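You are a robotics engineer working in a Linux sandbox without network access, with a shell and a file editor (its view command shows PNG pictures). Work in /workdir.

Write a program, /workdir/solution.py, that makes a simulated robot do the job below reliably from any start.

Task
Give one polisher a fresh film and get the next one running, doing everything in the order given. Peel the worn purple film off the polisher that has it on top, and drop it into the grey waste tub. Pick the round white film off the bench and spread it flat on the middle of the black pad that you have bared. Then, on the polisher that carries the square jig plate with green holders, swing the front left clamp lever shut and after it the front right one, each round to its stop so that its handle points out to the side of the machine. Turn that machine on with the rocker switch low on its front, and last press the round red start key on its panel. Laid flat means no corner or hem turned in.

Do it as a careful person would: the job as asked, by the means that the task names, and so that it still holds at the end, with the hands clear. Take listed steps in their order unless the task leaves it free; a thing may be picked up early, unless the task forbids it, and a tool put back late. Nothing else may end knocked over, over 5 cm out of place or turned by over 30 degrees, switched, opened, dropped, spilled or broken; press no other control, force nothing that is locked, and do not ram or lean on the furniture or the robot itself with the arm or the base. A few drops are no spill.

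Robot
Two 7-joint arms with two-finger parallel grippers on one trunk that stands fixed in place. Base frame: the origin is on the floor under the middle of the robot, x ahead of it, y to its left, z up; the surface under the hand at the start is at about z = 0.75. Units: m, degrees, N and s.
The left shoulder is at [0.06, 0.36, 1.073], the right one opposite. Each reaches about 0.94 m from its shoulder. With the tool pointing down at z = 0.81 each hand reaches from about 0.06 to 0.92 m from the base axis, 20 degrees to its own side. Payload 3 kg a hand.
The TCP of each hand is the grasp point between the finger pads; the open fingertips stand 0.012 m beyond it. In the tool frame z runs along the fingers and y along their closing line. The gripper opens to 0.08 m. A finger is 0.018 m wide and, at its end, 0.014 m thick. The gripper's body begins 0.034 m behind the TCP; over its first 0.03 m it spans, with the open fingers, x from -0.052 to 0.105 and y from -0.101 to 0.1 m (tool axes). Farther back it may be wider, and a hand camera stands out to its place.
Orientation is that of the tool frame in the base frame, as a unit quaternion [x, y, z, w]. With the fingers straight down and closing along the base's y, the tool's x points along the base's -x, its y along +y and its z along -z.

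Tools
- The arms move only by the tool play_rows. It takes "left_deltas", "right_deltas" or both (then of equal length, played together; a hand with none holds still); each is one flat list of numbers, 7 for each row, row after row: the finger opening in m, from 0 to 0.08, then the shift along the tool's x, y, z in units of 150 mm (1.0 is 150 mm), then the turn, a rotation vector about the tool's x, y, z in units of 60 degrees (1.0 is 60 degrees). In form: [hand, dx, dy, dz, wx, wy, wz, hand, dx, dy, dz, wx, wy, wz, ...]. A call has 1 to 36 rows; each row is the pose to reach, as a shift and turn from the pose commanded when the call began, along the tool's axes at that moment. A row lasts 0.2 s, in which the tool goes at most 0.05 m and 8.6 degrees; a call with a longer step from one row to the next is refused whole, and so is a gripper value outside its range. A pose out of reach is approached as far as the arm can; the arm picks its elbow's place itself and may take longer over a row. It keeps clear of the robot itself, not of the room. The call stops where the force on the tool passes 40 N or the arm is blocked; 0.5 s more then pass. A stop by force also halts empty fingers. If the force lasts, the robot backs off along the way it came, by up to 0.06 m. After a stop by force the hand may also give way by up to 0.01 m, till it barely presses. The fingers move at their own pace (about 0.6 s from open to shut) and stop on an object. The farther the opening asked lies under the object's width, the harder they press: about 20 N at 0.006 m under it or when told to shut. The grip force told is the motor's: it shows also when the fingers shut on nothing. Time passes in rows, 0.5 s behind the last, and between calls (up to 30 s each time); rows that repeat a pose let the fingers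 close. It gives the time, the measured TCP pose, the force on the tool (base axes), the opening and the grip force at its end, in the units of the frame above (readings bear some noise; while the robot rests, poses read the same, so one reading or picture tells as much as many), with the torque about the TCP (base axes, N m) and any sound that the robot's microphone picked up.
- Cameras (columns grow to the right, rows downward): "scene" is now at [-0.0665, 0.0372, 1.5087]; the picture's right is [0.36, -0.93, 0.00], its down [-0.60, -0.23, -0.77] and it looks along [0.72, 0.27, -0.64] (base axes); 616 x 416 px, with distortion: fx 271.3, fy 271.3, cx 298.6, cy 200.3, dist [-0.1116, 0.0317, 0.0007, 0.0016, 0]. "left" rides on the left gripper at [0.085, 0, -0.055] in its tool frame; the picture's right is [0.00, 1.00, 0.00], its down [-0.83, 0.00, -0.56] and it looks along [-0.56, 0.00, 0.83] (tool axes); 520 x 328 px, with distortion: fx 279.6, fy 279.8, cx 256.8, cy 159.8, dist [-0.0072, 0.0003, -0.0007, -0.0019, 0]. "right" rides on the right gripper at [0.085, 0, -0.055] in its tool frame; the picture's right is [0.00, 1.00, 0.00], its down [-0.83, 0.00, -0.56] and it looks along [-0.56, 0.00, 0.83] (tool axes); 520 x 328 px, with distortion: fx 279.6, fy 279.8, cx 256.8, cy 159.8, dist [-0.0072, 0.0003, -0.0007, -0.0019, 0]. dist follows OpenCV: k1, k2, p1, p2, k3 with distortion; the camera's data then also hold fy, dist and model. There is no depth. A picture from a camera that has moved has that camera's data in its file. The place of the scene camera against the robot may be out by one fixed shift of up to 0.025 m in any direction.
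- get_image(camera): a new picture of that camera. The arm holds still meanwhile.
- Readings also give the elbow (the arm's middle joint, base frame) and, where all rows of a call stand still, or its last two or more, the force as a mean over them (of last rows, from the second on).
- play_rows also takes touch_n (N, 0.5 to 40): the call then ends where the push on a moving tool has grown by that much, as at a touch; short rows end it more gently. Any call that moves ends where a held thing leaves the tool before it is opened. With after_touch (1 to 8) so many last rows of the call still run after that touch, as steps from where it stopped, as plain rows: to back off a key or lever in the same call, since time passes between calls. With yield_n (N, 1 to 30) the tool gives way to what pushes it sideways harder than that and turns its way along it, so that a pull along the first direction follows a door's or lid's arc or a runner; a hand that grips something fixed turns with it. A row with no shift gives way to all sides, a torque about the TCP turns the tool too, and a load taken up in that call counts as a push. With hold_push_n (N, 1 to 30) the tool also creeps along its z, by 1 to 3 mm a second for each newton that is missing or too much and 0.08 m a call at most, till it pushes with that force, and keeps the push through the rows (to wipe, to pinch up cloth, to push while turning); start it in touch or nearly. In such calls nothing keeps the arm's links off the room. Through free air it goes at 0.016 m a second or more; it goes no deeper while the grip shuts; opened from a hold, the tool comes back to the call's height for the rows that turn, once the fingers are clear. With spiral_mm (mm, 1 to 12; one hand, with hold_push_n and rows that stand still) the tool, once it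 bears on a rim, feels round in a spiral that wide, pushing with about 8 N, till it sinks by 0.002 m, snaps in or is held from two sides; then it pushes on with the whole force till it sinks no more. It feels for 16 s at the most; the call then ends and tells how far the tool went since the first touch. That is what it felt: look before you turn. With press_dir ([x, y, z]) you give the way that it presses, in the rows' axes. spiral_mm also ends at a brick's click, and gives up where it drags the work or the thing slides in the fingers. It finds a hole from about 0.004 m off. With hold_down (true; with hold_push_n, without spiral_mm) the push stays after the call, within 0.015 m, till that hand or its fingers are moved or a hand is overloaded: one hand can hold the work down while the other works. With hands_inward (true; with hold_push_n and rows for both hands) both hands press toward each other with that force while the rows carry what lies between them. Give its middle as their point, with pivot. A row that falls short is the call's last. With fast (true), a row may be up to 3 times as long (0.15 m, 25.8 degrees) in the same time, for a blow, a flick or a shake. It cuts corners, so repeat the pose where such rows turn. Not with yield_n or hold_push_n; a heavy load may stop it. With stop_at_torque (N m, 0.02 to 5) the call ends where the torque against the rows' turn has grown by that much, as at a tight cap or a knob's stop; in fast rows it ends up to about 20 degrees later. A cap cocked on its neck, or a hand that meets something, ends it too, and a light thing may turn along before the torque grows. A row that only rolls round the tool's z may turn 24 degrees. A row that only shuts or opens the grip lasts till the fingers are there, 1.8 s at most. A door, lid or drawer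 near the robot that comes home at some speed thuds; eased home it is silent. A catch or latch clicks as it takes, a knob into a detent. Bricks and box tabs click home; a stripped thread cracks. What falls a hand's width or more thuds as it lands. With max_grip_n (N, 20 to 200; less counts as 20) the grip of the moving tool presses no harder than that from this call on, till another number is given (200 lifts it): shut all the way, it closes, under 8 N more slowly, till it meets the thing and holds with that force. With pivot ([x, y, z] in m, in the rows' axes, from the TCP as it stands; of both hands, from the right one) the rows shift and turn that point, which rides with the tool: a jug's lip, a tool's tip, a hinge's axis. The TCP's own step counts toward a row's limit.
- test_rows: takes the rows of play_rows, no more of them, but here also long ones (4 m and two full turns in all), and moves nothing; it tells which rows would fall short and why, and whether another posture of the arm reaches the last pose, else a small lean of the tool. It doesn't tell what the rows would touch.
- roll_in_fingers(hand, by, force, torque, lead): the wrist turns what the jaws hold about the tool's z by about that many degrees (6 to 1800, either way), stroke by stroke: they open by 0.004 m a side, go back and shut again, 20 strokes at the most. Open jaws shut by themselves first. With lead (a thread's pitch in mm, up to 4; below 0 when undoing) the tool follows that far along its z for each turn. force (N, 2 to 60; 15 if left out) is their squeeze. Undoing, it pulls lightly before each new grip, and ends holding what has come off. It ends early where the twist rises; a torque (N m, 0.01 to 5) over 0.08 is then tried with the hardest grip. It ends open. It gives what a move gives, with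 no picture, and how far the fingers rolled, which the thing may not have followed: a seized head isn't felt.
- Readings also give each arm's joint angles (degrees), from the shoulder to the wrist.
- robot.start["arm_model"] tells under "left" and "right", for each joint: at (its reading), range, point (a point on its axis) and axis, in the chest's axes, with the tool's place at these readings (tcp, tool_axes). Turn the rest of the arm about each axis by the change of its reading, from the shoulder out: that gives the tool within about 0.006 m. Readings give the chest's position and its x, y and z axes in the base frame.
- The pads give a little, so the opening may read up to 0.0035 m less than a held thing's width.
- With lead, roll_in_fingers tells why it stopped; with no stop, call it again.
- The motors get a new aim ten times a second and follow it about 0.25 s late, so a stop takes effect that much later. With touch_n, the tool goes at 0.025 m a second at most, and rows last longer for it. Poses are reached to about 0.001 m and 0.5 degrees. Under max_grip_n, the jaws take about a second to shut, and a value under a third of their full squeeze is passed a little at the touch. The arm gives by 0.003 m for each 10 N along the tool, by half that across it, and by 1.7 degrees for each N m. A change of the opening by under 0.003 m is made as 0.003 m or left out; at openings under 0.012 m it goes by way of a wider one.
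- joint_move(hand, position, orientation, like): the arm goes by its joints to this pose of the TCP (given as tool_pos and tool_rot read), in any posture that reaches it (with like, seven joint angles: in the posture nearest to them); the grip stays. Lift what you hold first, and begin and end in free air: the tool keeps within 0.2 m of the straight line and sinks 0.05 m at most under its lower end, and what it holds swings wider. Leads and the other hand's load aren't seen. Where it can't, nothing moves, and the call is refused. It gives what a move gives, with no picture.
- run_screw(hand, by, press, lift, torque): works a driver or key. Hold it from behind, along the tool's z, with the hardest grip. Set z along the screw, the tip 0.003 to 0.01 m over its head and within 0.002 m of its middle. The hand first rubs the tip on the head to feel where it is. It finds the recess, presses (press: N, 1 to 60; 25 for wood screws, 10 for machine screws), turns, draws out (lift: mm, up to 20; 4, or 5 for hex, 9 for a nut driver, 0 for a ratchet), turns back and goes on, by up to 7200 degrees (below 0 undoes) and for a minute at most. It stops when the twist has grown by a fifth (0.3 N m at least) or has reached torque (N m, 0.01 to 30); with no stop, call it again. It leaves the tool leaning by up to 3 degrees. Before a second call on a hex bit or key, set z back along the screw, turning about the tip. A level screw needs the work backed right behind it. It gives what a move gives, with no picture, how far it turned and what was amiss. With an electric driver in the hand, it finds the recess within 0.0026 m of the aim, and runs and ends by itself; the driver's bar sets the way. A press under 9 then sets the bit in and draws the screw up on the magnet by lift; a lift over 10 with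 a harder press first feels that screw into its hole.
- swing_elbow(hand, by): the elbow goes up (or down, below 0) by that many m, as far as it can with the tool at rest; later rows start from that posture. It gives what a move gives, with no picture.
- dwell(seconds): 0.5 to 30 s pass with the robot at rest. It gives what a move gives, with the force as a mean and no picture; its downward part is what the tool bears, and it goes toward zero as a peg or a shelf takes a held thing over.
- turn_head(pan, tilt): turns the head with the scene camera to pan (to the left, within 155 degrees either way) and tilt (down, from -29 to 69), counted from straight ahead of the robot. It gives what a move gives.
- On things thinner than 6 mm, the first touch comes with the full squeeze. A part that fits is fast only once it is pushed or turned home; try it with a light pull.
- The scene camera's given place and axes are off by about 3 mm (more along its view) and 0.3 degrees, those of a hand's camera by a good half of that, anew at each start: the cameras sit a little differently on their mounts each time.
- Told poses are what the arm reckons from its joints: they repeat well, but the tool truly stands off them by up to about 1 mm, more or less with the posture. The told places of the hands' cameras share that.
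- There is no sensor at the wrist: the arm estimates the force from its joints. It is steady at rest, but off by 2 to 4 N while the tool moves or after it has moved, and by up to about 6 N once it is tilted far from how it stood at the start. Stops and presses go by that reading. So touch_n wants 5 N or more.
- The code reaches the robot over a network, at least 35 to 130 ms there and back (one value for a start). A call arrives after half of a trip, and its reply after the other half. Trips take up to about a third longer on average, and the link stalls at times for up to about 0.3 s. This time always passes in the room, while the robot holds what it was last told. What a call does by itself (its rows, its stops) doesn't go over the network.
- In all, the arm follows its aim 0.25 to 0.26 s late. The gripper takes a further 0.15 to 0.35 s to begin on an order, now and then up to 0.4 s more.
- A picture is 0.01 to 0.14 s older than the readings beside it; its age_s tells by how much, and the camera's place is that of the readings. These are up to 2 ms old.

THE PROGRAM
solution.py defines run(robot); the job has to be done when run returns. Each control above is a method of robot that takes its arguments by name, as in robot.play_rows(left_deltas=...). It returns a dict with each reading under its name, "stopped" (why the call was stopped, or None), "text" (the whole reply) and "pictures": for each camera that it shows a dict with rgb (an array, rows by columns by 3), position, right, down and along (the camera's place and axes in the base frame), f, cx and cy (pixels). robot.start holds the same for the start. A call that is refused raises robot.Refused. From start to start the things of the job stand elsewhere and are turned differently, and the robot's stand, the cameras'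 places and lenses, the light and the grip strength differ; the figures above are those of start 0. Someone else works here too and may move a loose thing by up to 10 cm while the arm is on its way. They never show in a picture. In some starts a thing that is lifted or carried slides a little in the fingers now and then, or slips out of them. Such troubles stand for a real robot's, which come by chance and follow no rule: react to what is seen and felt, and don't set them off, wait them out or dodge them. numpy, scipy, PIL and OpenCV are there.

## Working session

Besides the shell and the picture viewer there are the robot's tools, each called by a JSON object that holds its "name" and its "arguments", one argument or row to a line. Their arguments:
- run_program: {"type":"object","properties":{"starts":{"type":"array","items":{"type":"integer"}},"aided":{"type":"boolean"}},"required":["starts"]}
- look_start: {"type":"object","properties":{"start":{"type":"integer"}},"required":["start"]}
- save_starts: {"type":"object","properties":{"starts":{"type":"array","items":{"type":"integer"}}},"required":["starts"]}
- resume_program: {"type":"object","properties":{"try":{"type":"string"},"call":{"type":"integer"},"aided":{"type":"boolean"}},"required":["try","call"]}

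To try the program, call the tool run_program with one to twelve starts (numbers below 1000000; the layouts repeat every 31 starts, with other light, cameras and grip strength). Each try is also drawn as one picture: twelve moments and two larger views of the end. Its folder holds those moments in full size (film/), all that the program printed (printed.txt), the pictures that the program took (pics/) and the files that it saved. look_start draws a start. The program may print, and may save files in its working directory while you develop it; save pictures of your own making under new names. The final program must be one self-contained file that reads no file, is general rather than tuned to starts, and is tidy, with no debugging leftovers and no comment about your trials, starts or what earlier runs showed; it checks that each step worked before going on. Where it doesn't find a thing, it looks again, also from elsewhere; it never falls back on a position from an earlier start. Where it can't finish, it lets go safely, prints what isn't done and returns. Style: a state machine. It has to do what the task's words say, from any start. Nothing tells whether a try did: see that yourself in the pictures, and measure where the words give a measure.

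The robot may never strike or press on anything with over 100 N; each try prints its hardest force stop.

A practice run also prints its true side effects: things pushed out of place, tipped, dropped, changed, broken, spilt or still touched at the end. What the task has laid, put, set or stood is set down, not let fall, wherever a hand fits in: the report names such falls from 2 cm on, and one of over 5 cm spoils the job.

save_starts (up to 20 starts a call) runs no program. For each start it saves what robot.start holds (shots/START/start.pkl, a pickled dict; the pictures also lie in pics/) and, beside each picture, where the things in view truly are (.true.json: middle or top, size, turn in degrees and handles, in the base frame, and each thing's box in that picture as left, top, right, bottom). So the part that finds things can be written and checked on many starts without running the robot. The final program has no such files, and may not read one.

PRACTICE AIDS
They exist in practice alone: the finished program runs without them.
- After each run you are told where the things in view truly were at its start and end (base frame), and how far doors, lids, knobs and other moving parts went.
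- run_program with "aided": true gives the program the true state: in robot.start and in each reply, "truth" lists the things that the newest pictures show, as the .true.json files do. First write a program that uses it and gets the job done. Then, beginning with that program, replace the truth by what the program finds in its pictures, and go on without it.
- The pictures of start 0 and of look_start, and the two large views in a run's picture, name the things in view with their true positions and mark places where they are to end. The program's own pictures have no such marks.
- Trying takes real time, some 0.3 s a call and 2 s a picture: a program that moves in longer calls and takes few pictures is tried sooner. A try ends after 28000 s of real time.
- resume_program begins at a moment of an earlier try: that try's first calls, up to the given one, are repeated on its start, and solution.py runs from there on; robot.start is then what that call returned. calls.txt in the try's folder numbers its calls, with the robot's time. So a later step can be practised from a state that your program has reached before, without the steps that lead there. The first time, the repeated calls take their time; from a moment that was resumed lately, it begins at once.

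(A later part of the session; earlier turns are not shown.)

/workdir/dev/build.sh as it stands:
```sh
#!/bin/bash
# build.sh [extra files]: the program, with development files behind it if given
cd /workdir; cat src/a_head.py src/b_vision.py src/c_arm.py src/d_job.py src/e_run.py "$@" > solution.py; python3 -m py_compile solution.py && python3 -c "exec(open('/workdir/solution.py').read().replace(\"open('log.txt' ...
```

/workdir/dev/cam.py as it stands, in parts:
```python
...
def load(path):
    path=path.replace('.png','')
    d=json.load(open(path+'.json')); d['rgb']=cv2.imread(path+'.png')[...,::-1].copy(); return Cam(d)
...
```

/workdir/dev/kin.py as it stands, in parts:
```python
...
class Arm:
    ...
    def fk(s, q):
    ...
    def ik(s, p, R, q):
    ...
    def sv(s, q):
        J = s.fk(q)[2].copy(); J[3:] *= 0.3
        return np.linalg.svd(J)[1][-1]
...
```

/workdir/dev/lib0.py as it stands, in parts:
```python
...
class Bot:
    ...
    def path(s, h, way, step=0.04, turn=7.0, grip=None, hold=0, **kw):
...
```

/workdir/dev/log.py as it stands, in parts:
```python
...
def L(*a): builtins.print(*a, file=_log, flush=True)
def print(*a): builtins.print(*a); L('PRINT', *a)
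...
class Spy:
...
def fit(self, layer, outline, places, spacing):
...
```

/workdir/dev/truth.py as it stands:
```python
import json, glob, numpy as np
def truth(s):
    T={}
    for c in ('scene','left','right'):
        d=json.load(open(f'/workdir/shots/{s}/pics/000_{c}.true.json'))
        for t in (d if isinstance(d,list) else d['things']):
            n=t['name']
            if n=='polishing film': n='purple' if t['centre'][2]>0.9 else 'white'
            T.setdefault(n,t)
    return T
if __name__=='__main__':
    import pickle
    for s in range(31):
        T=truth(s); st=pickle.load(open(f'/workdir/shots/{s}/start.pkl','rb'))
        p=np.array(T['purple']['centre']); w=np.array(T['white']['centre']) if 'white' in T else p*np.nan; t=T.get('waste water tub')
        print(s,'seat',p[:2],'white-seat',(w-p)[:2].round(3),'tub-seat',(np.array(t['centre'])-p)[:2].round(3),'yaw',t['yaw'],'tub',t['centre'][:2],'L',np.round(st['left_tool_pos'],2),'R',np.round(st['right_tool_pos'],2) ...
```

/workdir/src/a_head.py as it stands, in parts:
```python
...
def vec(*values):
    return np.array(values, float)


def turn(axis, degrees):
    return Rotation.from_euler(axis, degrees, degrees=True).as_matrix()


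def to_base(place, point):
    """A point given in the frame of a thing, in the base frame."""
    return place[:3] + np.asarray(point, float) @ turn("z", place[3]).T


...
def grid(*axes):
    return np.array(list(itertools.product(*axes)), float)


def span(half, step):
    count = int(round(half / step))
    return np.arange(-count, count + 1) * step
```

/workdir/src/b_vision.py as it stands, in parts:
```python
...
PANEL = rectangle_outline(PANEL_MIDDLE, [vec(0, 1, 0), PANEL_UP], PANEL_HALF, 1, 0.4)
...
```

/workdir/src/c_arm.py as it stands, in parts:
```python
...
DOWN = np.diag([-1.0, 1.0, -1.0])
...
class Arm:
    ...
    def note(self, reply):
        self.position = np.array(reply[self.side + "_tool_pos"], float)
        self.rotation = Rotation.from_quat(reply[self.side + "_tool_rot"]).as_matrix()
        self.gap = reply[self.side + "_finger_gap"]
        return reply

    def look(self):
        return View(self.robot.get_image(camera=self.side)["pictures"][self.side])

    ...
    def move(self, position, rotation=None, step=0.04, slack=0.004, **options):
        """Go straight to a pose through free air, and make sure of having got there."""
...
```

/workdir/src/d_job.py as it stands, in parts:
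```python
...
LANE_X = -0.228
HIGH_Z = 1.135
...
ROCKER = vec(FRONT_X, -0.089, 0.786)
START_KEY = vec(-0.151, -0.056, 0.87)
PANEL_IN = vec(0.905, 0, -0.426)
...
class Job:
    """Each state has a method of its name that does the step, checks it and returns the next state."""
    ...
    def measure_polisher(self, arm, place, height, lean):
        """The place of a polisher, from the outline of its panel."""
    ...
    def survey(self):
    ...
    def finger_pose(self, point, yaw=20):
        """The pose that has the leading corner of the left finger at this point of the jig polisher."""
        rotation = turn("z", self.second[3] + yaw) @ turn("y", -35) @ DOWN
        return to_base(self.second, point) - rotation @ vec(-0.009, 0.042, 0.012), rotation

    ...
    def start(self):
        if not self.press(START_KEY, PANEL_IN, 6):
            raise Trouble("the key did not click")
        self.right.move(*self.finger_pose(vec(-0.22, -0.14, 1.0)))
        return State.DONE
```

```bash
cd /workdir && ls runs/017_start13/pics | head -80 | tr '\n' ' '; cat dev/mont.py; python3 - <<'E'
import json
d=json.load(open('shots/13/pics/000_left.true.json'))
for t in (d if isinstance(d,list) else d['things']): print(t)
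E
```

```text
000_left.json 000_left.png 000_right.json 000_right.png 000_scene.json 000_scene.png 005_left.json 005_left.png 008_left.json 008_left.png 021_left.json 021_left.png 035_left.json 035_left.png 036_left.json 036_left.png 039_left.json 039_left.png 052_left.json 052_left.png 056_left.json 056_left.png 059_left.json 059_left.png 065_left.json 065_left.png 067_left.json 067_left.png 082_left.json 082_left.png 086_left.json 086_left.png 099_left.json 099_left.png 104_left.json 104_left.png 111_left.json 111_left.png 124_left.json 124_left.png 129_right.json 129_right.png 161_right.json 161_right.png import sys, cv2, numpy as np
def mont(files,out,cols=3,scale=1.0,labels=None):
    ims=[cv2.imread(f) if isinstance(f,str) else f for f in files]
    ims=[cv2.resize(i,None,fx=scale,fy=scale,interpolation=cv2.INTER_CUBIC if scale>1 else cv2.INTER_AREA) for i in ims]
    h=max(i.shape[0] for i in ims); w=max(i.shape[1] for i in ims)
    rows=(len(ims)+cols-1)//cols
    M=np.zeros((rows*h,cols*w,3),np.uint8)
    for k,i in enumerate(ims):
        r,c=divmod(k,cols); M[r*h:r*h+i.shape[0],c*w:c*w+i.shape[1]]=i
        lab=labels[k] if labels else (files[k][-28:] if isinstance(files[k],str) else str(k))
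        cv2.putText(M,lab,(c*w+3,r*h+14),cv2.FONT_HERSHEY_SIMPLEX,0.45,(0,255,255),1)
    cv2.imwrite(out,M)
if __name__=='__main__':
    mont(sys.argv[4:],sys.argv[1],int(sys.argv[2]),float(sys.argv[3]))
{'name': 'polishing film', 'centre': [0.712, 0.469, 1.019], 'corners': [[0.773, 0.485, 1.019], [0.696, 0.53, 1.019], [0.651, 0.453, 1.019], [0.728, 0.408, 1.019]], 'top_z': 1.019, 'own_corners': [[0.667, 0.514, 1.019], [0.667, 0.424, 1.019], [0.757, 0.424, 1.019], [0.757, 0.514, 1.019]], 'lies_open': 1.0, 'box': [257, 108, 337, 178]}
{'name': 'waste water tub', 'centre': [0.426, 0.297, 0.8], 'size': [0.16, 0.13, 0.1], 'yaw': 1.0, 'tilt': 0, 'foot_top_z': [0.75, 0.85]}
{'name': 'polishing film', 'centre': [0.44, 0.45, 0.75], 'corners': [[0.501, 0.434, 0.75], [0.456, 0.511, 0.75], [0.379, 0.466, 0.75], [0.424, 0.389, 0.75]], 'top_z': 0.75, 'own_corners': [[0.395, 0.495, 0.75], [0.395, 0.405, 0.75], [0.485, 0.405, 0.75], [0.485, 0.495, 0.75]], 'lies_open': 1.0}
{'name': 'first polisher pad seat', 'top': [0.712, 0.469, 1.019], 'size': [0.136, 0.136], 'yaw': -90.0}
{'name': 'front left clamp lever', 'centre': [0.608, 0.064, 1.043], 'handles': [[0.587, 0.043, 1.051]], 'moves': 'turns', 'axis': [0.0, 0.0, 1.0], 'pivot': [0.618, 0.073, 1.03], 'now': 115.0, 'shut_open': [0.0, 115.0], 'box': [-17, 79, 35, 103]}
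{'name': 'front right clamp lever', 'centre': [0.602, -0.112, 1.043], 'handles': [[0.575, -0.102, 1.051]], 'moves': 'turns', 'axis': [0.0, 0.0, -1.0], 'pivot': [0.616, -0.115, 1.03], 'now': 115.0, 'shut_open': [0.0, 115.0]}
{'name': 'mains switch', 'centre': [0.539, -0.102, 0.785], 'handles': [[0.535, -0.101, 0.785]], 'moves': 'turns', 'axis': [0.0, 0.0, 1.0], 'pivot': [0.539, -0.102, 0.785], 'now': -12.0, 'shut_open': [-12.0, 12.0], 'box': [-16, 2, 2, 7]}
{'name': 'start key', 'centre': [0.559, -0.075, 0.87], 'handles': [[0.558, -0.075, 0.87]], 'moves': 'slides', 'axis': [0.91, -0.01, -0.43], 'now': -0.0, 'shut_open': [0.0, 0.001]}
{'name': 'front right clamp lever', 'centre': [0.597, 0.374, 1.043], 'handles': [[0.569, 0.382, 1.051]], 'moves': 'turns', 'axis': [0.0, 0.0, -1.0], 'pivot': [0.611, 0.372, 1.03], 'now': 112.0, 'shut_open': [0.0, 115.0], 'box': [212, 46, 245, 98]}
{'name': 'front left clamp lever', 'centre': [0.601, 0.551, 1.043], 'handles': [[0.581, 0.53, 1.051]], 'moves': 'turns', 'axis': [0.0, 0.0, 1.0], 'pivot': [0.611, 0.56, 1.03], 'now': 115.0, 'shut_open': [0.0, 115.0], 'box': [349, 59, 390, 98]}
{'name': 'green-holder polishing jig', 'centre': [0.711, -0.022, 1.029], 'size': [0.18, 0.18, 0.017], 'yaw': -91.0, 'tilt': 0, 'foot_top_z': [1.021, 1.038], 'box': [-17, 90, 62, 193]}
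{'name': 'platen', 'centre': [0.718, -0.019, 1.008], 'moves': 'turns', 'axis': [0.0, 0.0, 1.0], 'pivot': [0.718, -0.019, 0.986], 'now': 0.0, 'shut_open': [0.0, 360.0], 'box': [37, 134, 46, 153]}
{'name': 'rubber polishing pad', 'centre': [0.712, 0.469, 1.016], 'size': [0.135, 0.135, 0.005], 'yaw': -90.0, 'tilt': 0, 'foot_top_z': [1.014, 1.019], 'box': [253, 105, 339, 179]}
{'name': 'platen', 'centre': [0.712, 0.469, 1.008], 'moves': 'turns', 'axis': [0.0, 0.0, 1.0], 'pivot': [0.712, 0.469, 0.986], 'now': -0.0, 'shut_open': [0.0, 360.0], 'box': [250, 97, 342, 177]}
{'name': 'back right clamp lever', 'centre': [0.813, 0.376, 1.043], 'handles': [[0.839, 0.387, 1.051]], 'moves': 'turns', 'axis': [0.0, 0.0, 1.0], 'pivot': [0.799, 0.372, 1.03], 'now': 115.0, 'shut_open': [0.0, 115.0], 'box': [220, 186, 251, 225]}
{'name': 'back right clamp lever', 'centre': [0.801, -0.131, 1.043], 'handles': [[0.8, -0.16, 1.051]], 'moves': 'turns', 'axis': [0.0, 0.0, 1.0], 'pivot': [0.804, -0.118, 1.03], 'now': 0.0, 'shut_open': [0.0, 115.0]}
```

View /workdir/runs/017_start13/film.png

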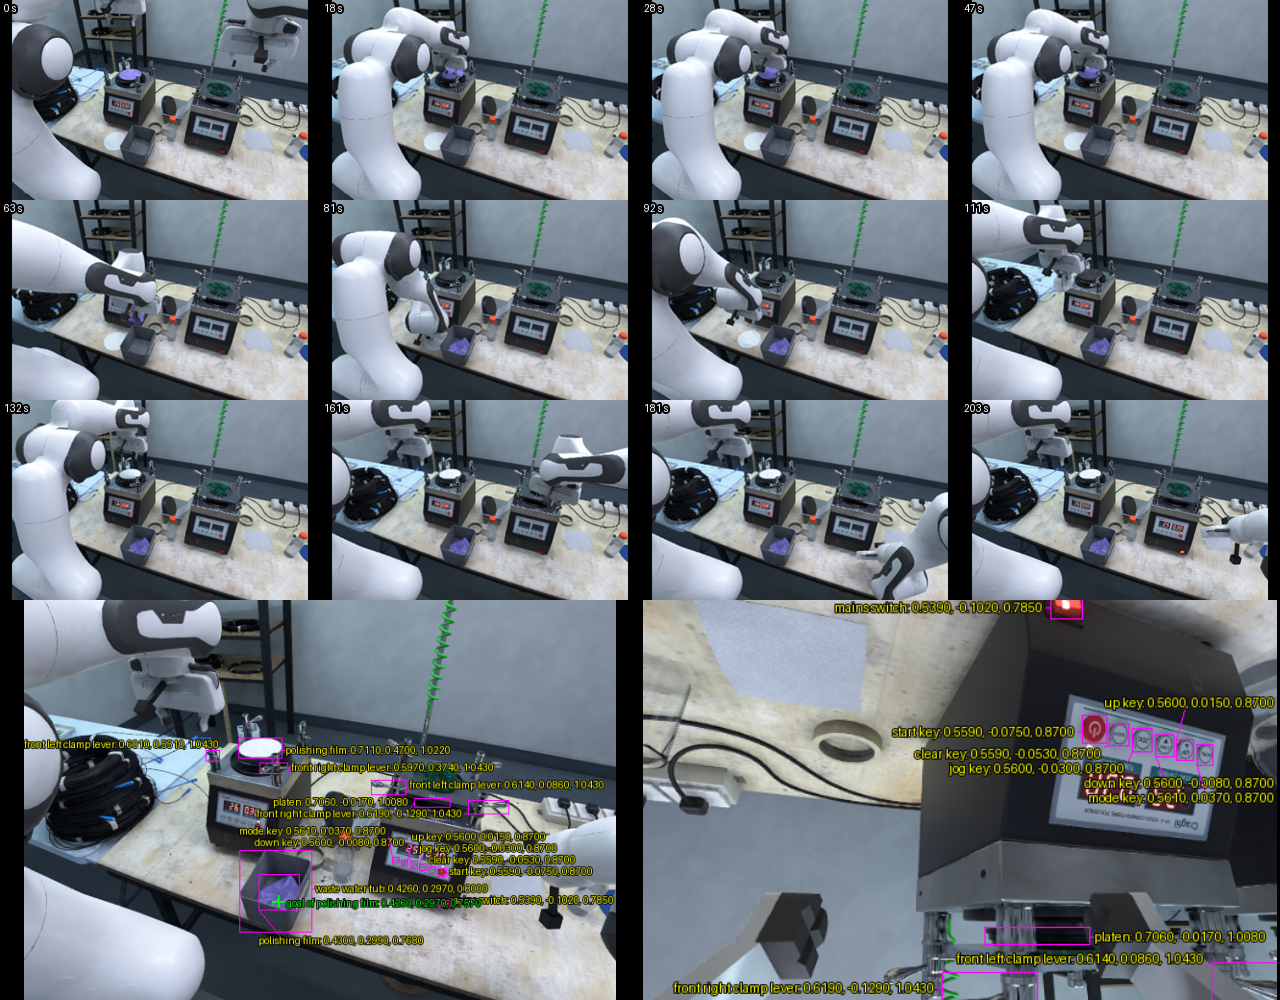

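```bash
cd /workdir && python3 dev/mont.py /tmp/m.png 2 1.2 runs/017_start13/pics/{099,104,111,124}_left.png
```

```text
(no output)
```

View /tmp/m.png

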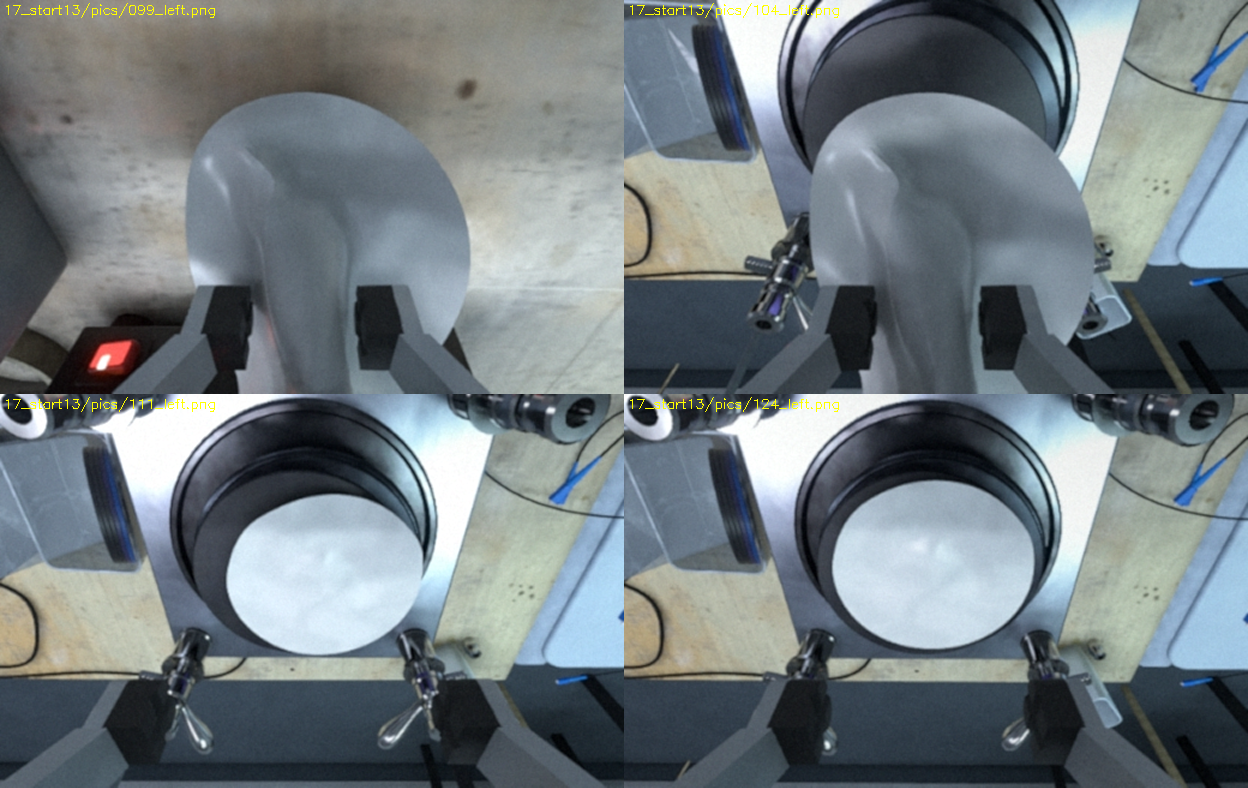

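```bash
cd /workdir && cat > dev/t20.py <<'E'
import sys; sys.path.insert(0,'dev')
import numpy as np, pickle
from kin import Arm as K
from truth import truth
exec(open('src/a_head.py').read()); DOWN=np.diag([-1.,1,-1])
np.set_printoptions(precision=2,suppress=True,linewidth=200)
def fp(second,point,yaw,lean=35):
    R=turn('z',second[3]+yaw)@turn('y',-lean)@DOWN
    return to_base(second,point)-R@vec(-0.009,0.042,0.012),R
st=pickle.load(open('shots/12/start.pkl','rb')); A=K(st,'left'); print(np.degrees(A.lim).T)
from scipy.spatial.transform import Slerp
def track(q,poses):
    worst=9
    for p,R in poses:
        a,B,_,_=A.fk(q); sl=Slerp([0,1],Rotation.from_matrix([B,R]))
        for t in np.linspace(0,1,15)[1:]:
            q=A.ik(a+t*(p-a),sl(t).as_matrix(),q)
            if q is None: return None,0
            worst=min(worst,A.sv(q))
    return q,worst
for seat in [(0.562,0.469),(0.612,0.419),(0.712,0.369),(0.762,0.369),(0.812,0.419),(0.812,0.369)]:
    second=vec(seat[0]-0.001,seat[1]-0.4915,0,-0.9)
    for yaw in (0,10,20):
        q,w=track(np.radians([-11,-21,-7,122,-3,79,-17]),[(vec(seat[0]-0.235,seat[1]+0.05,1.2),DOWN),(to_base(second,vec(-0.23,-0.02,0.97)),turn('y',-35)@DOWN),fp(second,vec(-0.22,-0.1,0.88),yaw),fp(second,vec(-0.172,-0.089,0.786),yaw)])
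        if q is None: print(seat,yaw,'none'); continue
        P=A.fk(q)[3]; print(seat,yaw,np.degrees(q).round(0),'sv %.3f'%w,'elbow',P[3],'wrist',P[4],'d %.2f'%np.linalg.norm(P[4]-vec(0.06,0.36,1.073)))
E
python3 dev/t20.py; grep -n -i -o "heard.\{0,100\}" runs/017_start13/log.txt | sort | uniq -c | head; tail -5 runs/017_start13/calls.txt; python3 - <<'E'
import json,glob,collections
c=collections.Counter()
for s in range(40):
    seen={}
    for f in glob.glob(f'/workdir/shots/{s}/pics/*.true.json'):
        d=json.load(open(f)); d=d if isinstance(d,list) else d['things']
        for t in d:
            if 'now' in t and t['centre'][1]<0.2 and ('front' in t['name'] or 'mains' in t['name']): seen[t['name']]=t['now']
    for k,v in seen.items(): c[k,v]+=1
print(c)
E
```

```text
[[-164.  -99. -164.    6. -164.  -33. -209.]
 [ 164.   99.  164.  174.  164.  179.  119.]]
(0.562, 0.469) 0 [-60. -57. 129. 123.  32.  12.  55.] sv 0.114 elbow [-0.03  0.07  1.2 ] wrist [ 0.21 -0.08  0.93] d 0.48
(0.562, 0.469) 10 [-58. -62. 125. 118.  33.  22.  64.] sv 0.125 elbow [-0.04  0.07  1.18] wrist [ 0.22 -0.1   0.94] d 0.50
(0.562, 0.469) 20 [-58. -66. 122. 114.  34.  32.  72.] sv 0.128 elbow [-0.04  0.06  1.16] wrist [ 0.23 -0.12  0.94] d 0.52
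(0.612, 0.419) 0 [-73. -58. 133. 110.  15.  16.  65.] sv 0.102 elbow [0.03 0.06 1.19] wrist [ 0.27 -0.12  0.94] d 0.54
(0.612, 0.419) 10 [-72. -62. 130. 104.  17.  25.  73.] sv 0.102 elbow [0.03 0.05 1.18] wrist [ 0.28 -0.14  0.95] d 0.56
(0.612, 0.419) 20 [-72. -65. 128.  99.  19.  35.  80.] sv 0.102 elbow [0.03 0.05 1.16] wrist [ 0.29 -0.16  0.95] d 0.58
(0.712, 0.369) 0 [ 30.  63.  38.  79. -88.  54. 105.] sv 0.065 elbow [0.3  0.16 1.16] wrist [ 0.42 -0.16  0.97] d 0.65
(0.712, 0.369) 10 [ 33.  65.  37.  73. -83.  61. 109.] sv 0.065 elbow [0.3  0.15 1.14] wrist [ 0.42 -0.19  0.98] d 0.66
(0.712, 0.369) 20 [ 37.  69.  37.  65. -79.  67. 113.] sv 0.065 elbow [0.29 0.13 1.13] wrist [ 0.43 -0.21  0.98] d 0.68
(0.762, 0.369) 0 [ 36.  64.  27.  70. -76.  47.  98.] sv 0.091 elbow [0.3  0.14 1.14] wrist [ 0.46 -0.16  0.97] d 0.67
(0.762, 0.369) 10 [ 39.  67.  26.  63. -72.  55. 101.] sv 0.083 elbow [0.29 0.13 1.13] wrist [ 0.46 -0.18  0.97] d 0.68
(0.762, 0.369) 20 [ 43.  72.  26.  52. -68.  63. 104.] sv 0.061 elbow [0.27 0.11 1.1 ] wrist [ 0.46 -0.21  0.97] d 0.70
(0.812, 0.419) 0 [ 35.  61.  17.  74. -70.  39.  94.] sv 0.094 elbow [0.3  0.16 1.16] wrist [ 0.51 -0.11  0.96] d 0.66
(0.812, 0.419) 10 [ 38.  64.  17.  67. -66.  47.  98.] sv 0.090 elbow [0.3  0.15 1.14] wrist [ 0.51 -0.13  0.97] d 0.68
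(0.812, 0.419) 20 [ 40.  68.  16.  58. -61.  55. 101.] sv 0.073 elbow [0.29 0.13 1.12] wrist [ 0.51 -0.16  0.97] d 0.69
(0.812, 0.369) 0 [ 41.  69.  17.  58. -64.  44.  87.] sv 0.075 elbow [0.29 0.13 1.11] wrist [ 0.5  -0.16  0.96] d 0.69
(0.812, 0.369) 10 [ 44.  75.  16.  47. -60.  53.  90.] sv 0.050 elbow [0.28 0.12 1.08] wrist [ 0.5  -0.18  0.96] d 0.71
(0.812, 0.369) 20 none
      1 138:heard: click 
      1 146:heard: click 
      1 163:heard: click 
      1 170:heard: click 
133 196.9 s get_image
134 198.5 s play_rows
135 200.5 s play_rows
136 201.7 s play_rows
137 203.2 s play_rows
Counter({('front left clamp lever', 115.0): 40, ('front right clamp lever', 115.0): 40, ('mains switch', -12.0): 40})
```

```bash
cd /workdir && cat > dev/t21.py <<'E'
exec(open('dev/t20.py').read().split("for seat in")[0].replace("K(st,'left')","K(st,'right')"))
def track2(q,poses):
    out=[]
    for p,R in poses:
        q,w=track(q,[(p,R)])
        if q is None: out.append('none'); break
        out.append('%s %.3f'%(np.degrees(q).round(0).astype(int).tolist(),w))
    return out
for seat in [(0.562,0.469),(0.612,0.419),(0.662,0.419),(0.712,0.369),(0.812,0.419)]:
    second=vec(seat[0]-0.001,seat[1]-0.4915,0,-0.9)
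    o=track2(np.radians([107.7,-98.6,-35.7,123.4,-61.2,138.8,60.0]),[(to_base(second,vec(-0.23,-0.02,1.13)),turn('y',-10)@DOWN),(to_base(second,vec(-0.23,-0.02,0.97)),turn('z',10)@turn('y',-35)@DOWN),fp(second,vec(-0.22,-0.1,0.88),20),fp(second,vec(-0.172,-0.089,0.786),20),fp(second,vec(-0.151,-0.056,0.87),20)])
    print(seat); [print('   ',x) for x in o]
E
python3 dev/t21.py
```

```text
[[-164.  -99. -164.    6. -164.  -33. -209.]
 [ 164.   99.  164.  174.  164.  179.  119.]]
(0.562, 0.469)
    [139, -73, -55, 134, -63, 103, 100] 0.169
    [132, -72, -73, 159, -102, 88, 105] 0.138
    none
(0.612, 0.419)
    [133, -80, -54, 134, -67, 108, 92] 0.171
    [121, -84, -75, 161, -109, 91, 93] 0.129
    none
(0.662, 0.419)
    [135, -81, -56, 128, -72, 109, 87] 0.169
    [121, -88, -78, 155, -113, 91, 86] 0.138
    [88, -88, -99, 165, -129, 66, 62] 0.122
    [99, -91, -113, 151, -143, 61, 64] 0.124
    [104, -92, -99, 151, -129, 69, 63] 0.139
(0.712, 0.369)
    [131, -86, -56, 126, -76, 113, 79] 0.169
    [113, -96, -80, 154, -118, 91, 74] 0.136
    [83, -95, -100, 159, -127, 66, 48] 0.129
    [94, -96, -112, 145, -139, 58, 51] 0.133
    [100, -96, -99, 145, -127, 66, 52] 0.139
(0.812, 0.419)
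    [144, -82, -63, 106, -84, 111, 71] 0.151
    [128, -93, -82, 134, -120, 86, 71] 0.155
    [104, -96, -96, 140, -125, 67, 51] 0.152
    [114, -96, -107, 125, -133, 56, 53] 0.140
    [119, -93, -97, 124, -123, 63, 52] 0.141
```

```bash
cd /workdir && cat > dev/t22.py <<'E'
exec(open('dev/t20.py').read().split("for seat in")[0].replace("K(st,'left')","K(st,'right')"))
rng=np.random.default_rng(0)
for seat in [(0.562,0.469),(0.612,0.419)]:
    second=vec(seat[0]-0.001,seat[1]-0.4915,0,-0.9)
    for yaw in (5,20):
      for name,pt in (('key-3cm',vec(-0.181,-0.056,0.885)),('rocker-3cm',vec(-0.205,-0.089,0.786))):
        p,R=fp(second,pt,yaw); sols=[]
        for k in range(90):
            q=A.ik(p,R,rng.uniform(A.lim[:,0],A.lim[:,1]))
            if q is not None and q[1]>0: sols.append(q)
        sols=[q for q in sols if A.fk(q)[3][3][2]>1.0]
        sols.sort(key=lambda q:A.fk(q)[3][3][1]); print(seat,yaw,name,len(sols))
        for q in sols[::max(1,len(sols)//4)]: print('    ',np.degrees(q).round(0),'sv %.3f'%A.sv(q),'elbow',A.fk(q)[3][3])
E
python3 dev/t22.py; grep -n -A14 "STATE switch_on" runs/017_start13/log.txt | cut -c1-150
```

```text
[[-164.  -99. -164.    6. -164.  -33. -209.]
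 [ 164.   99.  164.  174.  164.  179.  119.]]
(0.562, 0.469) 5 key-3cm 15
     [ -64.   96.   87.  168. -130.  100.   95.] sv 0.105 elbow [ 0.27 -0.61  1.03]
     [ -66.   42.   99.  163. -109.   54.  116.] sv 0.100 elbow [ 0.22 -0.51  1.32]
     [124.  15. -59. 164.  69. -20.  -6.] sv 0.025 elbow [ 0.05 -0.22  1.37]
     [ 131.   28.  -88.  146. -152.   -8. -161.] sv 0.088 elbow [ 0.02 -0.19  1.35]
     [149.  49. -77. 159. 103.  14. -24.] sv 0.051 elbow [-0.11 -0.16  1.27]
(0.562, 0.469) 5 rocker-3cm 16
     [ -70.   90.   63.  169. -151.   90.   98.] sv 0.105 elbow [ 0.24 -0.63  1.04]
     [ -59.   66.   71.  167. -138.   74.  116.] sv 0.117 elbow [ 0.28 -0.58  1.18]
     [161.  89. -55. 162. 130.  44. -11.] sv 0.110 elbow [-0.22 -0.19  1.03]
     [125.  46. -57. 150. 161.   9. -84.] sv 0.114 elbow [-0.03 -0.11  1.26]
(0.562, 0.469) 20 key-3cm 11
     [ -73.   96.   83.  168. -132.   86.   76.] sv 0.107 elbow [ 0.23 -0.63  1.03]
     [ -73.   96.   83.  168. -132.   86.   76.] sv 0.107 elbow [ 0.23 -0.63  1.03]
     [ -70.   70.   89.  165. -123.   66.   89.] sv 0.128 elbow [ 0.24 -0.61  1.18]
     [ 130.   13.  -91.  148. -161.    0. -175.] sv 0.044 elbow [ 0.08 -0.25  1.38]
     [158.  96. -77. 165. 121.  61. -31.] sv 0.122 elbow [-0.2  -0.17  1.02]
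     [150.  65. -81. 161. 117.  35. -47.] sv 0.093 elbow [-0.15 -0.14  1.2 ]
(0.562, 0.469) 20 rocker-3cm 16
     [ -80.   91.   59.  168. -155.   75.   77.] sv 0.111 elbow [ 0.19 -0.66  1.02]
     [ -56.   47.   69.  163. -143.   49.  116.] sv 0.110 elbow [ 0.27 -0.53  1.27]
     [161.  94. -54. 164. 144.  54. -31.] sv 0.119 elbow [-0.21 -0.2   1.  ]
     [127.  47. -61. 155. 156.  23. -93.] sv 0.113 elbow [-0.04 -0.11  1.26]
(0.612, 0.419) 5 key-3cm 15
     [ -75.   70.   90.  164. -121.   71.   96.] sv 0.130 elbow [ 0.22 -0.63  1.18]
     [122.  26. -74. 147. 147.  -2. -97.] sv 0.078 elbow [ 0.04 -0.18  1.35]
     [118.  43. -94. 164. -57. -30.  94.] sv 0.056 elbow [ 0.03 -0.13  1.31]
     [148.  96. -77. 162. 117.  59. -22.] sv 0.126 elbow [-0.16 -0.13  1.02]
     [146.  89. -78. 162. 116.  53. -26.] sv 0.120 elbow [-0.16 -0.12  1.06]
(0.612, 0.419) 5 rocker-3cm 10
     [ -80.   82.   65.  166. -149.   75.   92.] sv 0.117 elbow [ 0.19 -0.66  1.08]
     [ -65.   52.   70.  162. -139.   56.  116.] sv 0.116 elbow [ 0.24 -0.57  1.25]
     [ -18.   16.   39.  156. -143.   29. -206.] sv 0.092 elbow [ 0.22 -0.35  1.36]
     [ -18.   16.   39.  156. -143.   29. -206.] sv 0.092 elbow [ 0.22 -0.35  1.36]
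     [   4.   13.   19.  155. -145.   26. -199.] sv 0.084 elbow [ 0.2  -0.32  1.36]
(0.612, 0.419) 20 key-3cm 14
     [ -83.   95.   82.  165. -131.   77.   65.] sv 0.116 elbow [ 0.18 -0.66  1.03]
     [ 11.   5.  26. 169.  24. -30.  -8.] sv 0.052 elbow [ 0.15 -0.31  1.38]
     [ 115.   13.  -78.  146.  161.    2. -140.] sv 0.043 elbow [ 0.1  -0.25  1.38]
     [143.  96. -79. 163. 126.  66. -44.] sv 0.123 elbow [-0.14 -0.11  1.02]
     [142.  91. -80. 163. 125.  62. -47.] sv 0.127 elbow [-0.14 -0.1   1.05]
(0.612, 0.419) 20 rocker-3cm 17
     [ -92.   94.   59.  164. -152.   67.   63.] sv 0.120 elbow [ 0.12 -0.67  1.01]
     [ -21.   18.   39.  153. -161.   23. -206.] sv 0.084 elbow [ 0.23 -0.37  1.35]
     [ -21.   18.   39.  153. -161.   23. -206.] sv 0.084 elbow [ 0.23 -0.37  1.35]
     [ 115.   48.  -63.  156.  151.   31. -100.] sv 0.113 elbow [ 0.02 -0.09  1.26]
     [127.  65. -64. 159. 146.  42. -78.] sv 0.114 elbow [-0.06 -0.07  1.17]
150:STATE switch_on t=171
151-  120 r n12 [0.48, -0.2173, 1.1343] F [0.3, -0.8, -0.1] g 0.08 q [14, -20, 3, 131, 1, 69, 28]    
152-  121 r n7  [0.4671, -0.2156, 0.9352] F [-0.4, -2.1, -1.2] g 0.08 q [-41, -17, 56, 158, -73, 1, 100]    
153-  122 r n6  [0.4905, -0.1615, 0.8846] F [1.6, -1.5, 0.6] g 0.08 q [-100, -18, 120, 158, -28, -26, 36]    
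154-  123 r n6  [0.509, -0.1536, 0.8207] F [0.6, -0.2, -1.6] g 0.08 q [-137, -26, 163, 152, -3, -32, 13] SHORT   
155-  124 r n3  [0.5129, -0.1511, 0.8071] F [0.5, -1.2, 0.5] g 0.08 q [-137, -29, 163, 150, -3, -33, 14] SHORT   
156-  125 r n2  [0.5157, -0.1501, 0.8005] F [0.0, -0.9, -0.2] g 0.08 q [-137, -30, 163, 149, -3, -32, 14] SHORT   
157-PRINT Could not turn the jig polisher on: the right hand cannot reach [ 0.515 -0.151  0.791].
158:STATE switch_on t=183
159-  126 r n10 [0.4808, -0.2191, 1.1345] F [0.1, -1.5, -1.2] g 0.08 q [-111, 29, 137, 130, -20, 72, 46]    
160-  127 r n7  [0.4674, -0.2155, 0.9344] F [1.1, -1.4, -0.2] g 0.08 q [-122, 12, 138, 156, -91, 22, 108]    
161-  128 r n6  [0.4898, -0.162, 0.885] F [0.1, 0.7, 0.3] g 0.08 q [-69, 53, 81, 149, -119, 41, 83]    
162-  129 r n6  [0.5151, -0.1507, 0.7902] F [0.0, -1.8, -0.9] g 0.08 q [-55, 63, 65, 140, -135, 44, 89]    
163-  130 r n10 [0.5361, -0.1514, 0.7909] F [-0.5, 0.3, -1.9] g 0.08 q [-54, 64, 64, 136, -133, 42, 86]  STOP stopped in row 8 (right hand): the force
164-  131 r n3  [0.5056, -0.1512, 0.7909] F [1.9, -0.9, -0.8] g 0.08 q [-56, 63, 65, 142, -136, 45, 91]    
165-  132 r n5  [0.4886, -0.1171, 0.9246] F [0.3, -0.9, -0.4] g 0.08 q [-65, 52, 89, 148, -110, 46, 83]    
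166-  133 image right
167-  INFO lit 0.09012133
168-STATE start t=197
169-  134 r n5  [0.5424, -0.1183, 0.8832] F [0.0, -0.3, -1.5] g 0.08 q [-56, 57, 77, 138, -116, 43, 81]    
170-  135 r n9  [0.56, -0.1183, 0.8749] F [-1.7, -1.2, 0.7] g 0.08 q [-54, 58, 74, 135, -117, 42, 80]  STOP stopped in row 7 (right hand): the force o
171-  136 r n3  [0.5322, -0.1177, 0.8866] F [1.0, -1.0, 0.1] g 0.08 q [-57, 55, 78, 140, -116, 44, 83]    
172-  137 r n5  [0.4901, -0.202, 1.0041] F [0.7, -0.3, -0.5] g 0.08 q [-92, 54, 106, 154, -93, 42, 62]    
```

```bash
cd /workdir && cat > dev/x2.py <<'E'
def run(robot):
    spy = Spy(robot); spy.verbose = False; job = Job(spy); job.survey(); r = job.right; a = job.left
    a.move(to_base(job.first, vec(LANE_X, 0.05, 1.2)), DOWN)
    job.second = job.measure_polisher(r, job.second, 1.08, 0); S = job.second
    r.move(to_base(S, vec(LANE_X, -0.1, HIGH_Z)), DOWN)
    spy.verbose = True
    def tour(arm, yaw):
        try:
            arm.move(to_base(S, vec(-0.22, -0.02, HIGH_Z)), turn('y', -10) @ DOWN)
            arm.move(to_base(S, vec(-0.215, -0.02, 0.98)), turn('z', yaw / 2) @ turn('y', -35) @ DOWN); v = arm.look()
            v.fit(v.brightness, PANEL, S + grid(span(0.01, 0.005), span(0.01, 0.005), [0], [0]), 0.005)
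            arm.move(*job.finger_pose(START_KEY - 0.03 * PANEL_IN, yaw))
            arm.move(*job.finger_pose(ROCKER + vec(-0.025, 0, 0.04), yaw))
            arm.move(*job.finger_pose(ROCKER + vec(-0.02, 0, 0), yaw)); L('ELBOW', spy.last[arm.side + '_elbow'])
            arm.move(*job.finger_pose(ROCKER + vec(-0.025, 0, 0.04), yaw))
            arm.move(*job.finger_pose(START_KEY - 0.03 * PANEL_IN, yaw))
            arm.move(to_base(S, vec(-0.215, -0.02, 0.98)), turn('z', yaw / 2) @ turn('y', -35) @ DOWN)
        except Trouble as e: L('TROUBLE', e)
        arm.move(to_base(S, vec(-0.22, -0.02, HIGH_Z)), turn('y', -10) @ DOWN, slack=0.05)
    L('PRE', spy.last['right_joint angles'], spy.last['right_elbow'])
    rep = r.note(spy.swing_elbow(hand='right', by=-0.18)); L('SWING', rep['right_joint angles'], rep['right_elbow'], rep['text'][-200:].replace('\n', ' '))
    tour(r, 15)
    r.move(vec(0.42, -0.55, 1.25), DOWN, slack=0.05)
    tour(a, 5)
E
dev/build.sh dev/log.py dev/x2.py
```

```text
built
```

{"name": "run_program", "arguments": {
  "starts": [22,2,30],
  "aided": true
}}

```text
start 22: the program ran to its end; ended at 46 s after 31 calls; force stops 0; side effects: none; picture: runs/019_start22/film.png
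truly, at the start (base frame, m): polishing film middle [0.562, 0.469, 1.019], its own corners [[0.517, 0.514, 1.019], [0.517, 0.424, 1.019], [0.607, 0.424, 1.019], [0.607, 0.514, 1.019]], 100% lying open; waste water tub middle [0.265, 0.184, 0.8], turned -104.0 degrees; polishing film middle [0.29, 0.45, 0.75], its own corners [[0.245, 0.495, 0.75], [0.245, 0.405, 0.75], [0.335, 0.405, 0.75], [0.335, 0.495, 0.75]], 100% lying open; first polisher pad seat top [0.562, 0.469, 1.019], turned -90.0 degrees; front left clamp lever middle [0.458, 0.064, 1.043], turned to 115.0 degrees (shut 0.0, open 115.0); front right clamp lever middle [0.452, -0.112, 1.043], turned to 115.0 degrees (shut 0.0, open 115.0); mains switch middle [0.389, -0.102, 0.785], turned to -12.0 degrees (shut -12.0, open 12.0); start key middle [0.409, -0.075, 0.87], slid to -0.0 (shut 0.0, open 0.001); front right clamp lever middle [0.447, 0.374, 1.043], turned to 112.0 degrees (shut 0.0, open 115.0); front left clamp lever middle [0.451, 0.551, 1.043], turned to 115.0 degrees (shut 0.0, open 115.0); rubber polishing pad middle [0.562, 0.469, 1.016], turned -90.0 degrees; platen middle [0.562, 0.469, 1.008], turned to -0.0 degrees (shut 0.0, open 360.0); back right clamp lever middle [0.663, 0.376, 1.043], turned to 115.0 degrees (shut 0.0, open 115.0); back left clamp lever middle [0.66, 0.553, 1.043], turned to 115.0 degrees (shut 0.0, open 115.0); green-holder polishing jig middle [0.561, -0.022, 1.029], turned -91.0 degrees; back right clamp lever middle [0.651, -0.131, 1.043], turned to 0.0 degrees (shut 0.0, open 115.0)
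truly, at the end (base frame, m): waste water tub middle [0.265, 0.184, 0.8], turned -104.0 degrees; polishing film middle [0.29, 0.45, 0.75], its own corners [[0.245, 0.495, 0.75], [0.245, 0.405, 0.75], [0.335, 0.405, 0.75], [0.335, 0.495, 0.75]], 100% lying open; mains switch middle [0.389, -0.102, 0.785], turned to -12.0 degrees (shut -12.0, open 12.0); start key middle [0.409, -0.075, 0.87], slid to -0.0 (shut 0.0, open 0.001); green-holder polishing jig middle [0.561, -0.022, 1.029], turned -91.0 degrees; rubber polishing pad middle [0.568, -0.019, 1.016], turned -90.0 degrees; platen middle [0.568, -0.019, 1.008], turned to 0.0 degrees (shut 0.0, open 360.0); jog key middle [0.41, -0.03, 0.87], slid to -0.0 (shut 0.0, open 0.001); clear key middle [0.409, -0.053, 0.87], slid to -0.0 (shut 0.0, open 0.001); down key middle [0.41, -0.008, 0.87], slid to -0.0 (shut 0.0, open 0.001); up key middle [0.41, 0.015, 0.87], slid to -0.0 (shut 0.0, open 0.001); mode key middle [0.411, 0.037, 0.87], slid to -0.0 (shut 0.0, open 0.001); bottle cap middle [0.413, 0.167, 0.902], turned -70.0 degrees; front left clamp lever middle [0.617, -0.715, 1.043], turned to 115.0 degrees (shut 0.0, open 115.0); second fibre polisher middle [0.536, -0.022, 0.912], turned -91.0 degrees; bottle cap middle [0.51, -0.455, 0.902], turned -70.0 degrees
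truly, parts that move: front left clamp lever turns from 0 (shut) to 115 (open) degrees: 115 at the start, 115 to 115 on the way, 115 at the end; front right clamp lever turns from 0 (shut) to 115 (open) degrees: 115 at the start, 115 to 115 on the way, 115 at the end; mains switch turns from -12 (shut) to 12 (open) degrees: -12 at the start, -12 to -12 on the way, -12 at the end; start key slides from 0 (shut) to 1 (open) mm: -0 at the start, -0 to -0 on the way, -0 at the end; front right clamp lever turns from 0 (shut) to 115 (open) degrees: 112 at the start, 112 to 112 on the way, 112 at the end; front left clamp lever turns from 0 (shut) to 115 (open) degrees: 115 at the start, 115 to 115 on the way, 115 at the end; platen turns from 0 (shut) to 360 (open) degrees: -0 at the start, -0 to -0 on the way, 0 at the end; back right clamp lever turns from 0 (shut) to 115 (open) degrees: 115 at the start, 115 to 115 on the way, 115 at the end

start 2: the program ran to its end; ended at 47 s after 31 calls; force stops 0; side effects: none; picture: runs/019_start2/film.png
truly, at the start (base frame, m): polishing film middle [0.612, 0.419, 1.019], its own corners [[0.567, 0.464, 1.019], [0.567, 0.374, 1.019], [0.657, 0.374, 1.019], [0.657, 0.464, 1.019]], 100% lying open; waste water tub middle [0.309, 0.083, 0.8], turned 88.0 degrees; polishing film middle [0.34, 0.4, 0.75], its own corners [[0.295, 0.445, 0.75], [0.295, 0.355, 0.75], [0.385, 0.355, 0.75], [0.385, 0.445, 0.75]], 100% lying open; first polisher pad seat top [0.612, 0.419, 1.019], turned -90.0 degrees; front left clamp lever middle [0.508, 0.014, 1.043], turned to 115.0 degrees (shut 0.0, open 115.0); front right clamp lever middle [0.502, -0.162, 1.043], turned to 115.0 degrees (shut 0.0, open 115.0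); mains switch middle [0.439, -0.152, 0.785], turned to -12.0 degrees (shut -12.0, open 12.0); start key middle [0.459, -0.125, 0.87], slid to -0.0 (shut 0.0, open 0.001); green-holder polishing jig middle [0.611, -0.072, 1.029], turned -91.0 degrees; front right clamp lever middle [0.497, 0.324, 1.043], turned to 112.0 degrees (shut 0.0, open 115.0); back right clamp lever middle [0.713, 0.326, 1.043], turned to 115.0 degrees (shut 0.0, open 115.0); platen middle [0.618, -0.069, 1.008], turned to 0.0 degrees (shut 0.0, open 360.0); rubber polishing pad middle [0.612, 0.419, 1.016], turned -90.0 degrees; front left clamp lever middle [0.501, 0.501, 1.043], turned to 115.0 degrees (shut 0.0, open 115.0); platen middle [0.612, 0.419, 1.008], turned to -0.0 degrees (shut 0.0, open 360.0); back right clamp lever middle [0.701, -0.181, 1.043], turned to 0.0 degrees (shut 0.0, open 115.0)
truly, at the end (base frame, m): polishing film middle [0.612, 0.419, 1.019], its own corners [[0.567, 0.464, 1.019], [0.567, 0.374, 1.019], [0.657, 0.374, 1.019], [0.657, 0.464, 1.019]], 100% lying open; waste water tub middle [0.309, 0.083, 0.8], turned 88.0 degrees; polishing film middle [0.34, 0.4, 0.75], its own corners [[0.295, 0.445, 0.75], [0.295, 0.355, 0.75], [0.385, 0.355, 0.75], [0.385, 0.445, 0.75]], 100% lying open; first polisher pad seat top [0.612, 0.419, 1.019], turned -90.0 degrees; front left clamp lever middle [0.508, 0.014, 1.043], turned to 115.0 degrees (shut 0.0, open 115.0); front right clamp lever middle [0.502, -0.162, 1.043], turned to 115.0 degrees (shut 0.0, open 115.0); mains switch middle [0.439, -0.152, 0.785], turned to -12.0 degrees (shut -12.0, open 12.0); start key middle [0.459, -0.125, 0.87], slid to -0.0 (shut 0.0, open 0.001); green-holder polishing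 jig middle [0.611, -0.072, 1.029], turned -91.0 degrees; rubber polishing pad middle [0.618, -0.069, 1.016], turned -90.0 degrees; platen crank middle [0.611, -0.072, 1.0], turned to -0.0 degrees (shut 0.0, open 360.0); platen middle [0.618, -0.069, 1.008], turned to 0.0 degrees (shut 0.0, open 360.0); jog key middle [0.46, -0.08, 0.87], slid to -0.0 (shut 0.0, open 0.001); clear key middle [0.459, -0.103, 0.87], slid to -0.0 (shut 0.0, open 0.001); down key middle [0.46, -0.058, 0.87], slid to -0.0 (shut 0.0, open 0.001); up key middle [0.46, -0.035, 0.87], slid to -0.0 (shut 0.0, open 0.001)
truly, parts that move: front left clamp lever turns from 0 (shut) to 115 (open) degrees: 115 at the start, 115 to 115 on the way, 115 at the end; front right clamp lever turns from 0 (shut) to 115 (open) degrees: 115 at the start, 115 to 115 on the way, 115 at the end; mains switch turns from -12 (shut) to 12 (open) degrees: -12 at the start, -12 to -12 on the way, -12 at the end; start key slides from 0 (shut) to 1 (open) mm: -0 at the start, -0 to -0 on the way, -0 at the end; front right clamp lever turns from 0 (shut) to 115 (open) degrees: 112 at the start, 112 to 112 on the way, 112 at the end; back right clamp lever turns from 0 (shut) to 115 (open) degrees: 115 at the start, 115 to 115 on the way, 115 at the end; platen turns from 0 (shut) to 360 (open) degrees: 0 at the start, 0 to 0 on the way, 0 at the end; front left clamp lever turns from 0 (shut) to 115 (open) degrees: 115 at the start, 115 to 115 on the way, 115 at the end

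start 30: the program ran to its end; ended at 44 s after 29 calls; force stops 0; side effects: none; picture: runs/019_start30/film.png
truly, at the start (base frame, m): polishing film middle [0.762, 0.369, 1.019], its own corners [[0.717, 0.414, 1.019], [0.717, 0.324, 1.019], [0.807, 0.324, 1.019], [0.807, 0.414, 1.019]], 100% lying open; waste water tub middle [0.468, 0.009, 0.8], turned -117.0 degrees; polishing film middle [0.49, 0.35, 0.75], its own corners [[0.445, 0.395, 0.75], [0.445, 0.305, 0.75], [0.535, 0.305, 0.75], [0.535, 0.395, 0.75]], 100% lying open; first polisher pad seat top [0.762, 0.369, 1.019], turned -90.0 degrees; front left clamp lever middle [0.658, -0.036, 1.043], turned to 115.0 degrees (shut 0.0, open 115.0); front right clamp lever middle [0.652, -0.212, 1.043], turned to 115.0 degrees (shut 0.0, open 115.0); mains switch middle [0.589, -0.202, 0.785], turned to -12.0 degrees (shut -12.0, open 12.0); start key middle [0.609, -0.175, 0.87], slid to -0.0 (shut 0.0, open 0.001); green-holder polishing jig middle [0.761, -0.122, 1.029], turned -91.0 degrees; front right clamp lever middle [0.647, 0.274, 1.043], turned to 112.0 degrees (shut 0.0, open 115.0); back right clamp lever middle [0.851, -0.231, 1.043], turned to 0.0 degrees (shut 0.0, open 115.0); clear key middle [0.609, -0.153, 0.87], slid to -0.0 (shut 0.0, open 0.001); jog key middle [0.61, -0.13, 0.87], slid to -0.0 (shut 0.0, open 0.001); down key middle [0.61, -0.108, 0.87], slid to -0.0 (shut 0.0, open 0.001); up key middle [0.61, -0.085, 0.87], slid to -0.0 (shut 0.0, open 0.001); front left clamp lever middle [0.651, 0.451, 1.043], turned to 115.0 degrees (shut 0.0, open 115.0)
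truly, at the end (base frame, m): polishing film middle [0.762, 0.369, 1.019], its own corners [[0.717, 0.414, 1.019], [0.717, 0.324, 1.019], [0.807, 0.324, 1.019], [0.807, 0.414, 1.019]], 100% lying open; waste water tub middle [0.468, 0.009, 0.8], turned -117.0 degrees; polishing film middle [0.49, 0.35, 0.75], its own corners [[0.445, 0.395, 0.75], [0.445, 0.305, 0.75], [0.535, 0.305, 0.75], [0.535, 0.395, 0.75]], 100% lying open; first polisher pad seat top [0.762, 0.369, 1.019], turned -90.0 degrees; front left clamp lever middle [0.658, -0.036, 1.043], turned to 115.0 degrees (shut 0.0, open 115.0); front right clamp lever middle [0.652, -0.212, 1.043], turned to 115.0 degrees (shut 0.0, open 115.0); mains switch middle [0.589, -0.202, 0.785], turned to -12.0 degrees (shut -12.0, open 12.0); start key middle [0.609, -0.175, 0.87], slid to -0.0 (shut 0.0, open 0.001); green-holder polishing jig middle [0.761, -0.122, 1.029], turned -91.0 degrees; rubber polishing pad middle [0.768, -0.119, 1.016], turned -90.0 degrees; platen crank middle [0.761, -0.122, 1.0], turned to -0.0 degrees (shut 0.0, open 360.0); platen middle [0.768, -0.119, 1.008], turned to 0.0 degrees (shut 0.0, open 360.0); jog key middle [0.61, -0.13, 0.87], slid to -0.0 (shut 0.0, open 0.001); clear key middle [0.609, -0.153, 0.87], slid to -0.0 (shut 0.0, open 0.001); down key middle [0.61, -0.108, 0.87], slid to -0.0 (shut 0.0, open 0.001); up key middle [0.61, -0.085, 0.87], slid to -0.0 (shut 0.0, open 0.001)
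truly, parts that move: front left clamp lever turns from 0 (shut) to 115 (open) degrees: 115 at the start, 115 to 115 on the way, 115 at the end; front right clamp lever turns from 0 (shut) to 115 (open) degrees: 115 at the start, 115 to 115 on the way, 115 at the end; mains switch turns from -12 (shut) to 12 (open) degrees: -12 at the start, -12 to -12 on the way, -12 at the end; start key slides from 0 (shut) to 1 (open) mm: -0 at the start, -0 to -0 on the way, -0 at the end; front right clamp lever turns from 0 (shut) to 115 (open) degrees: 112 at the start, 112 to 112 on the way, 112 at the end; back right clamp lever turns from 0 (shut) to 115 (open) degrees: 0 at the start, 0 to 0 on the way, 0 at the end; clear key slides from 0 (shut) to 1 (open) mm: -0 at the start, -0 to -0 on the way, -0 at the end; jog key slides from 0 (shut) to 1 (open) mm: -0 at the start, -0 to -0 on the way, -0 at the end
```

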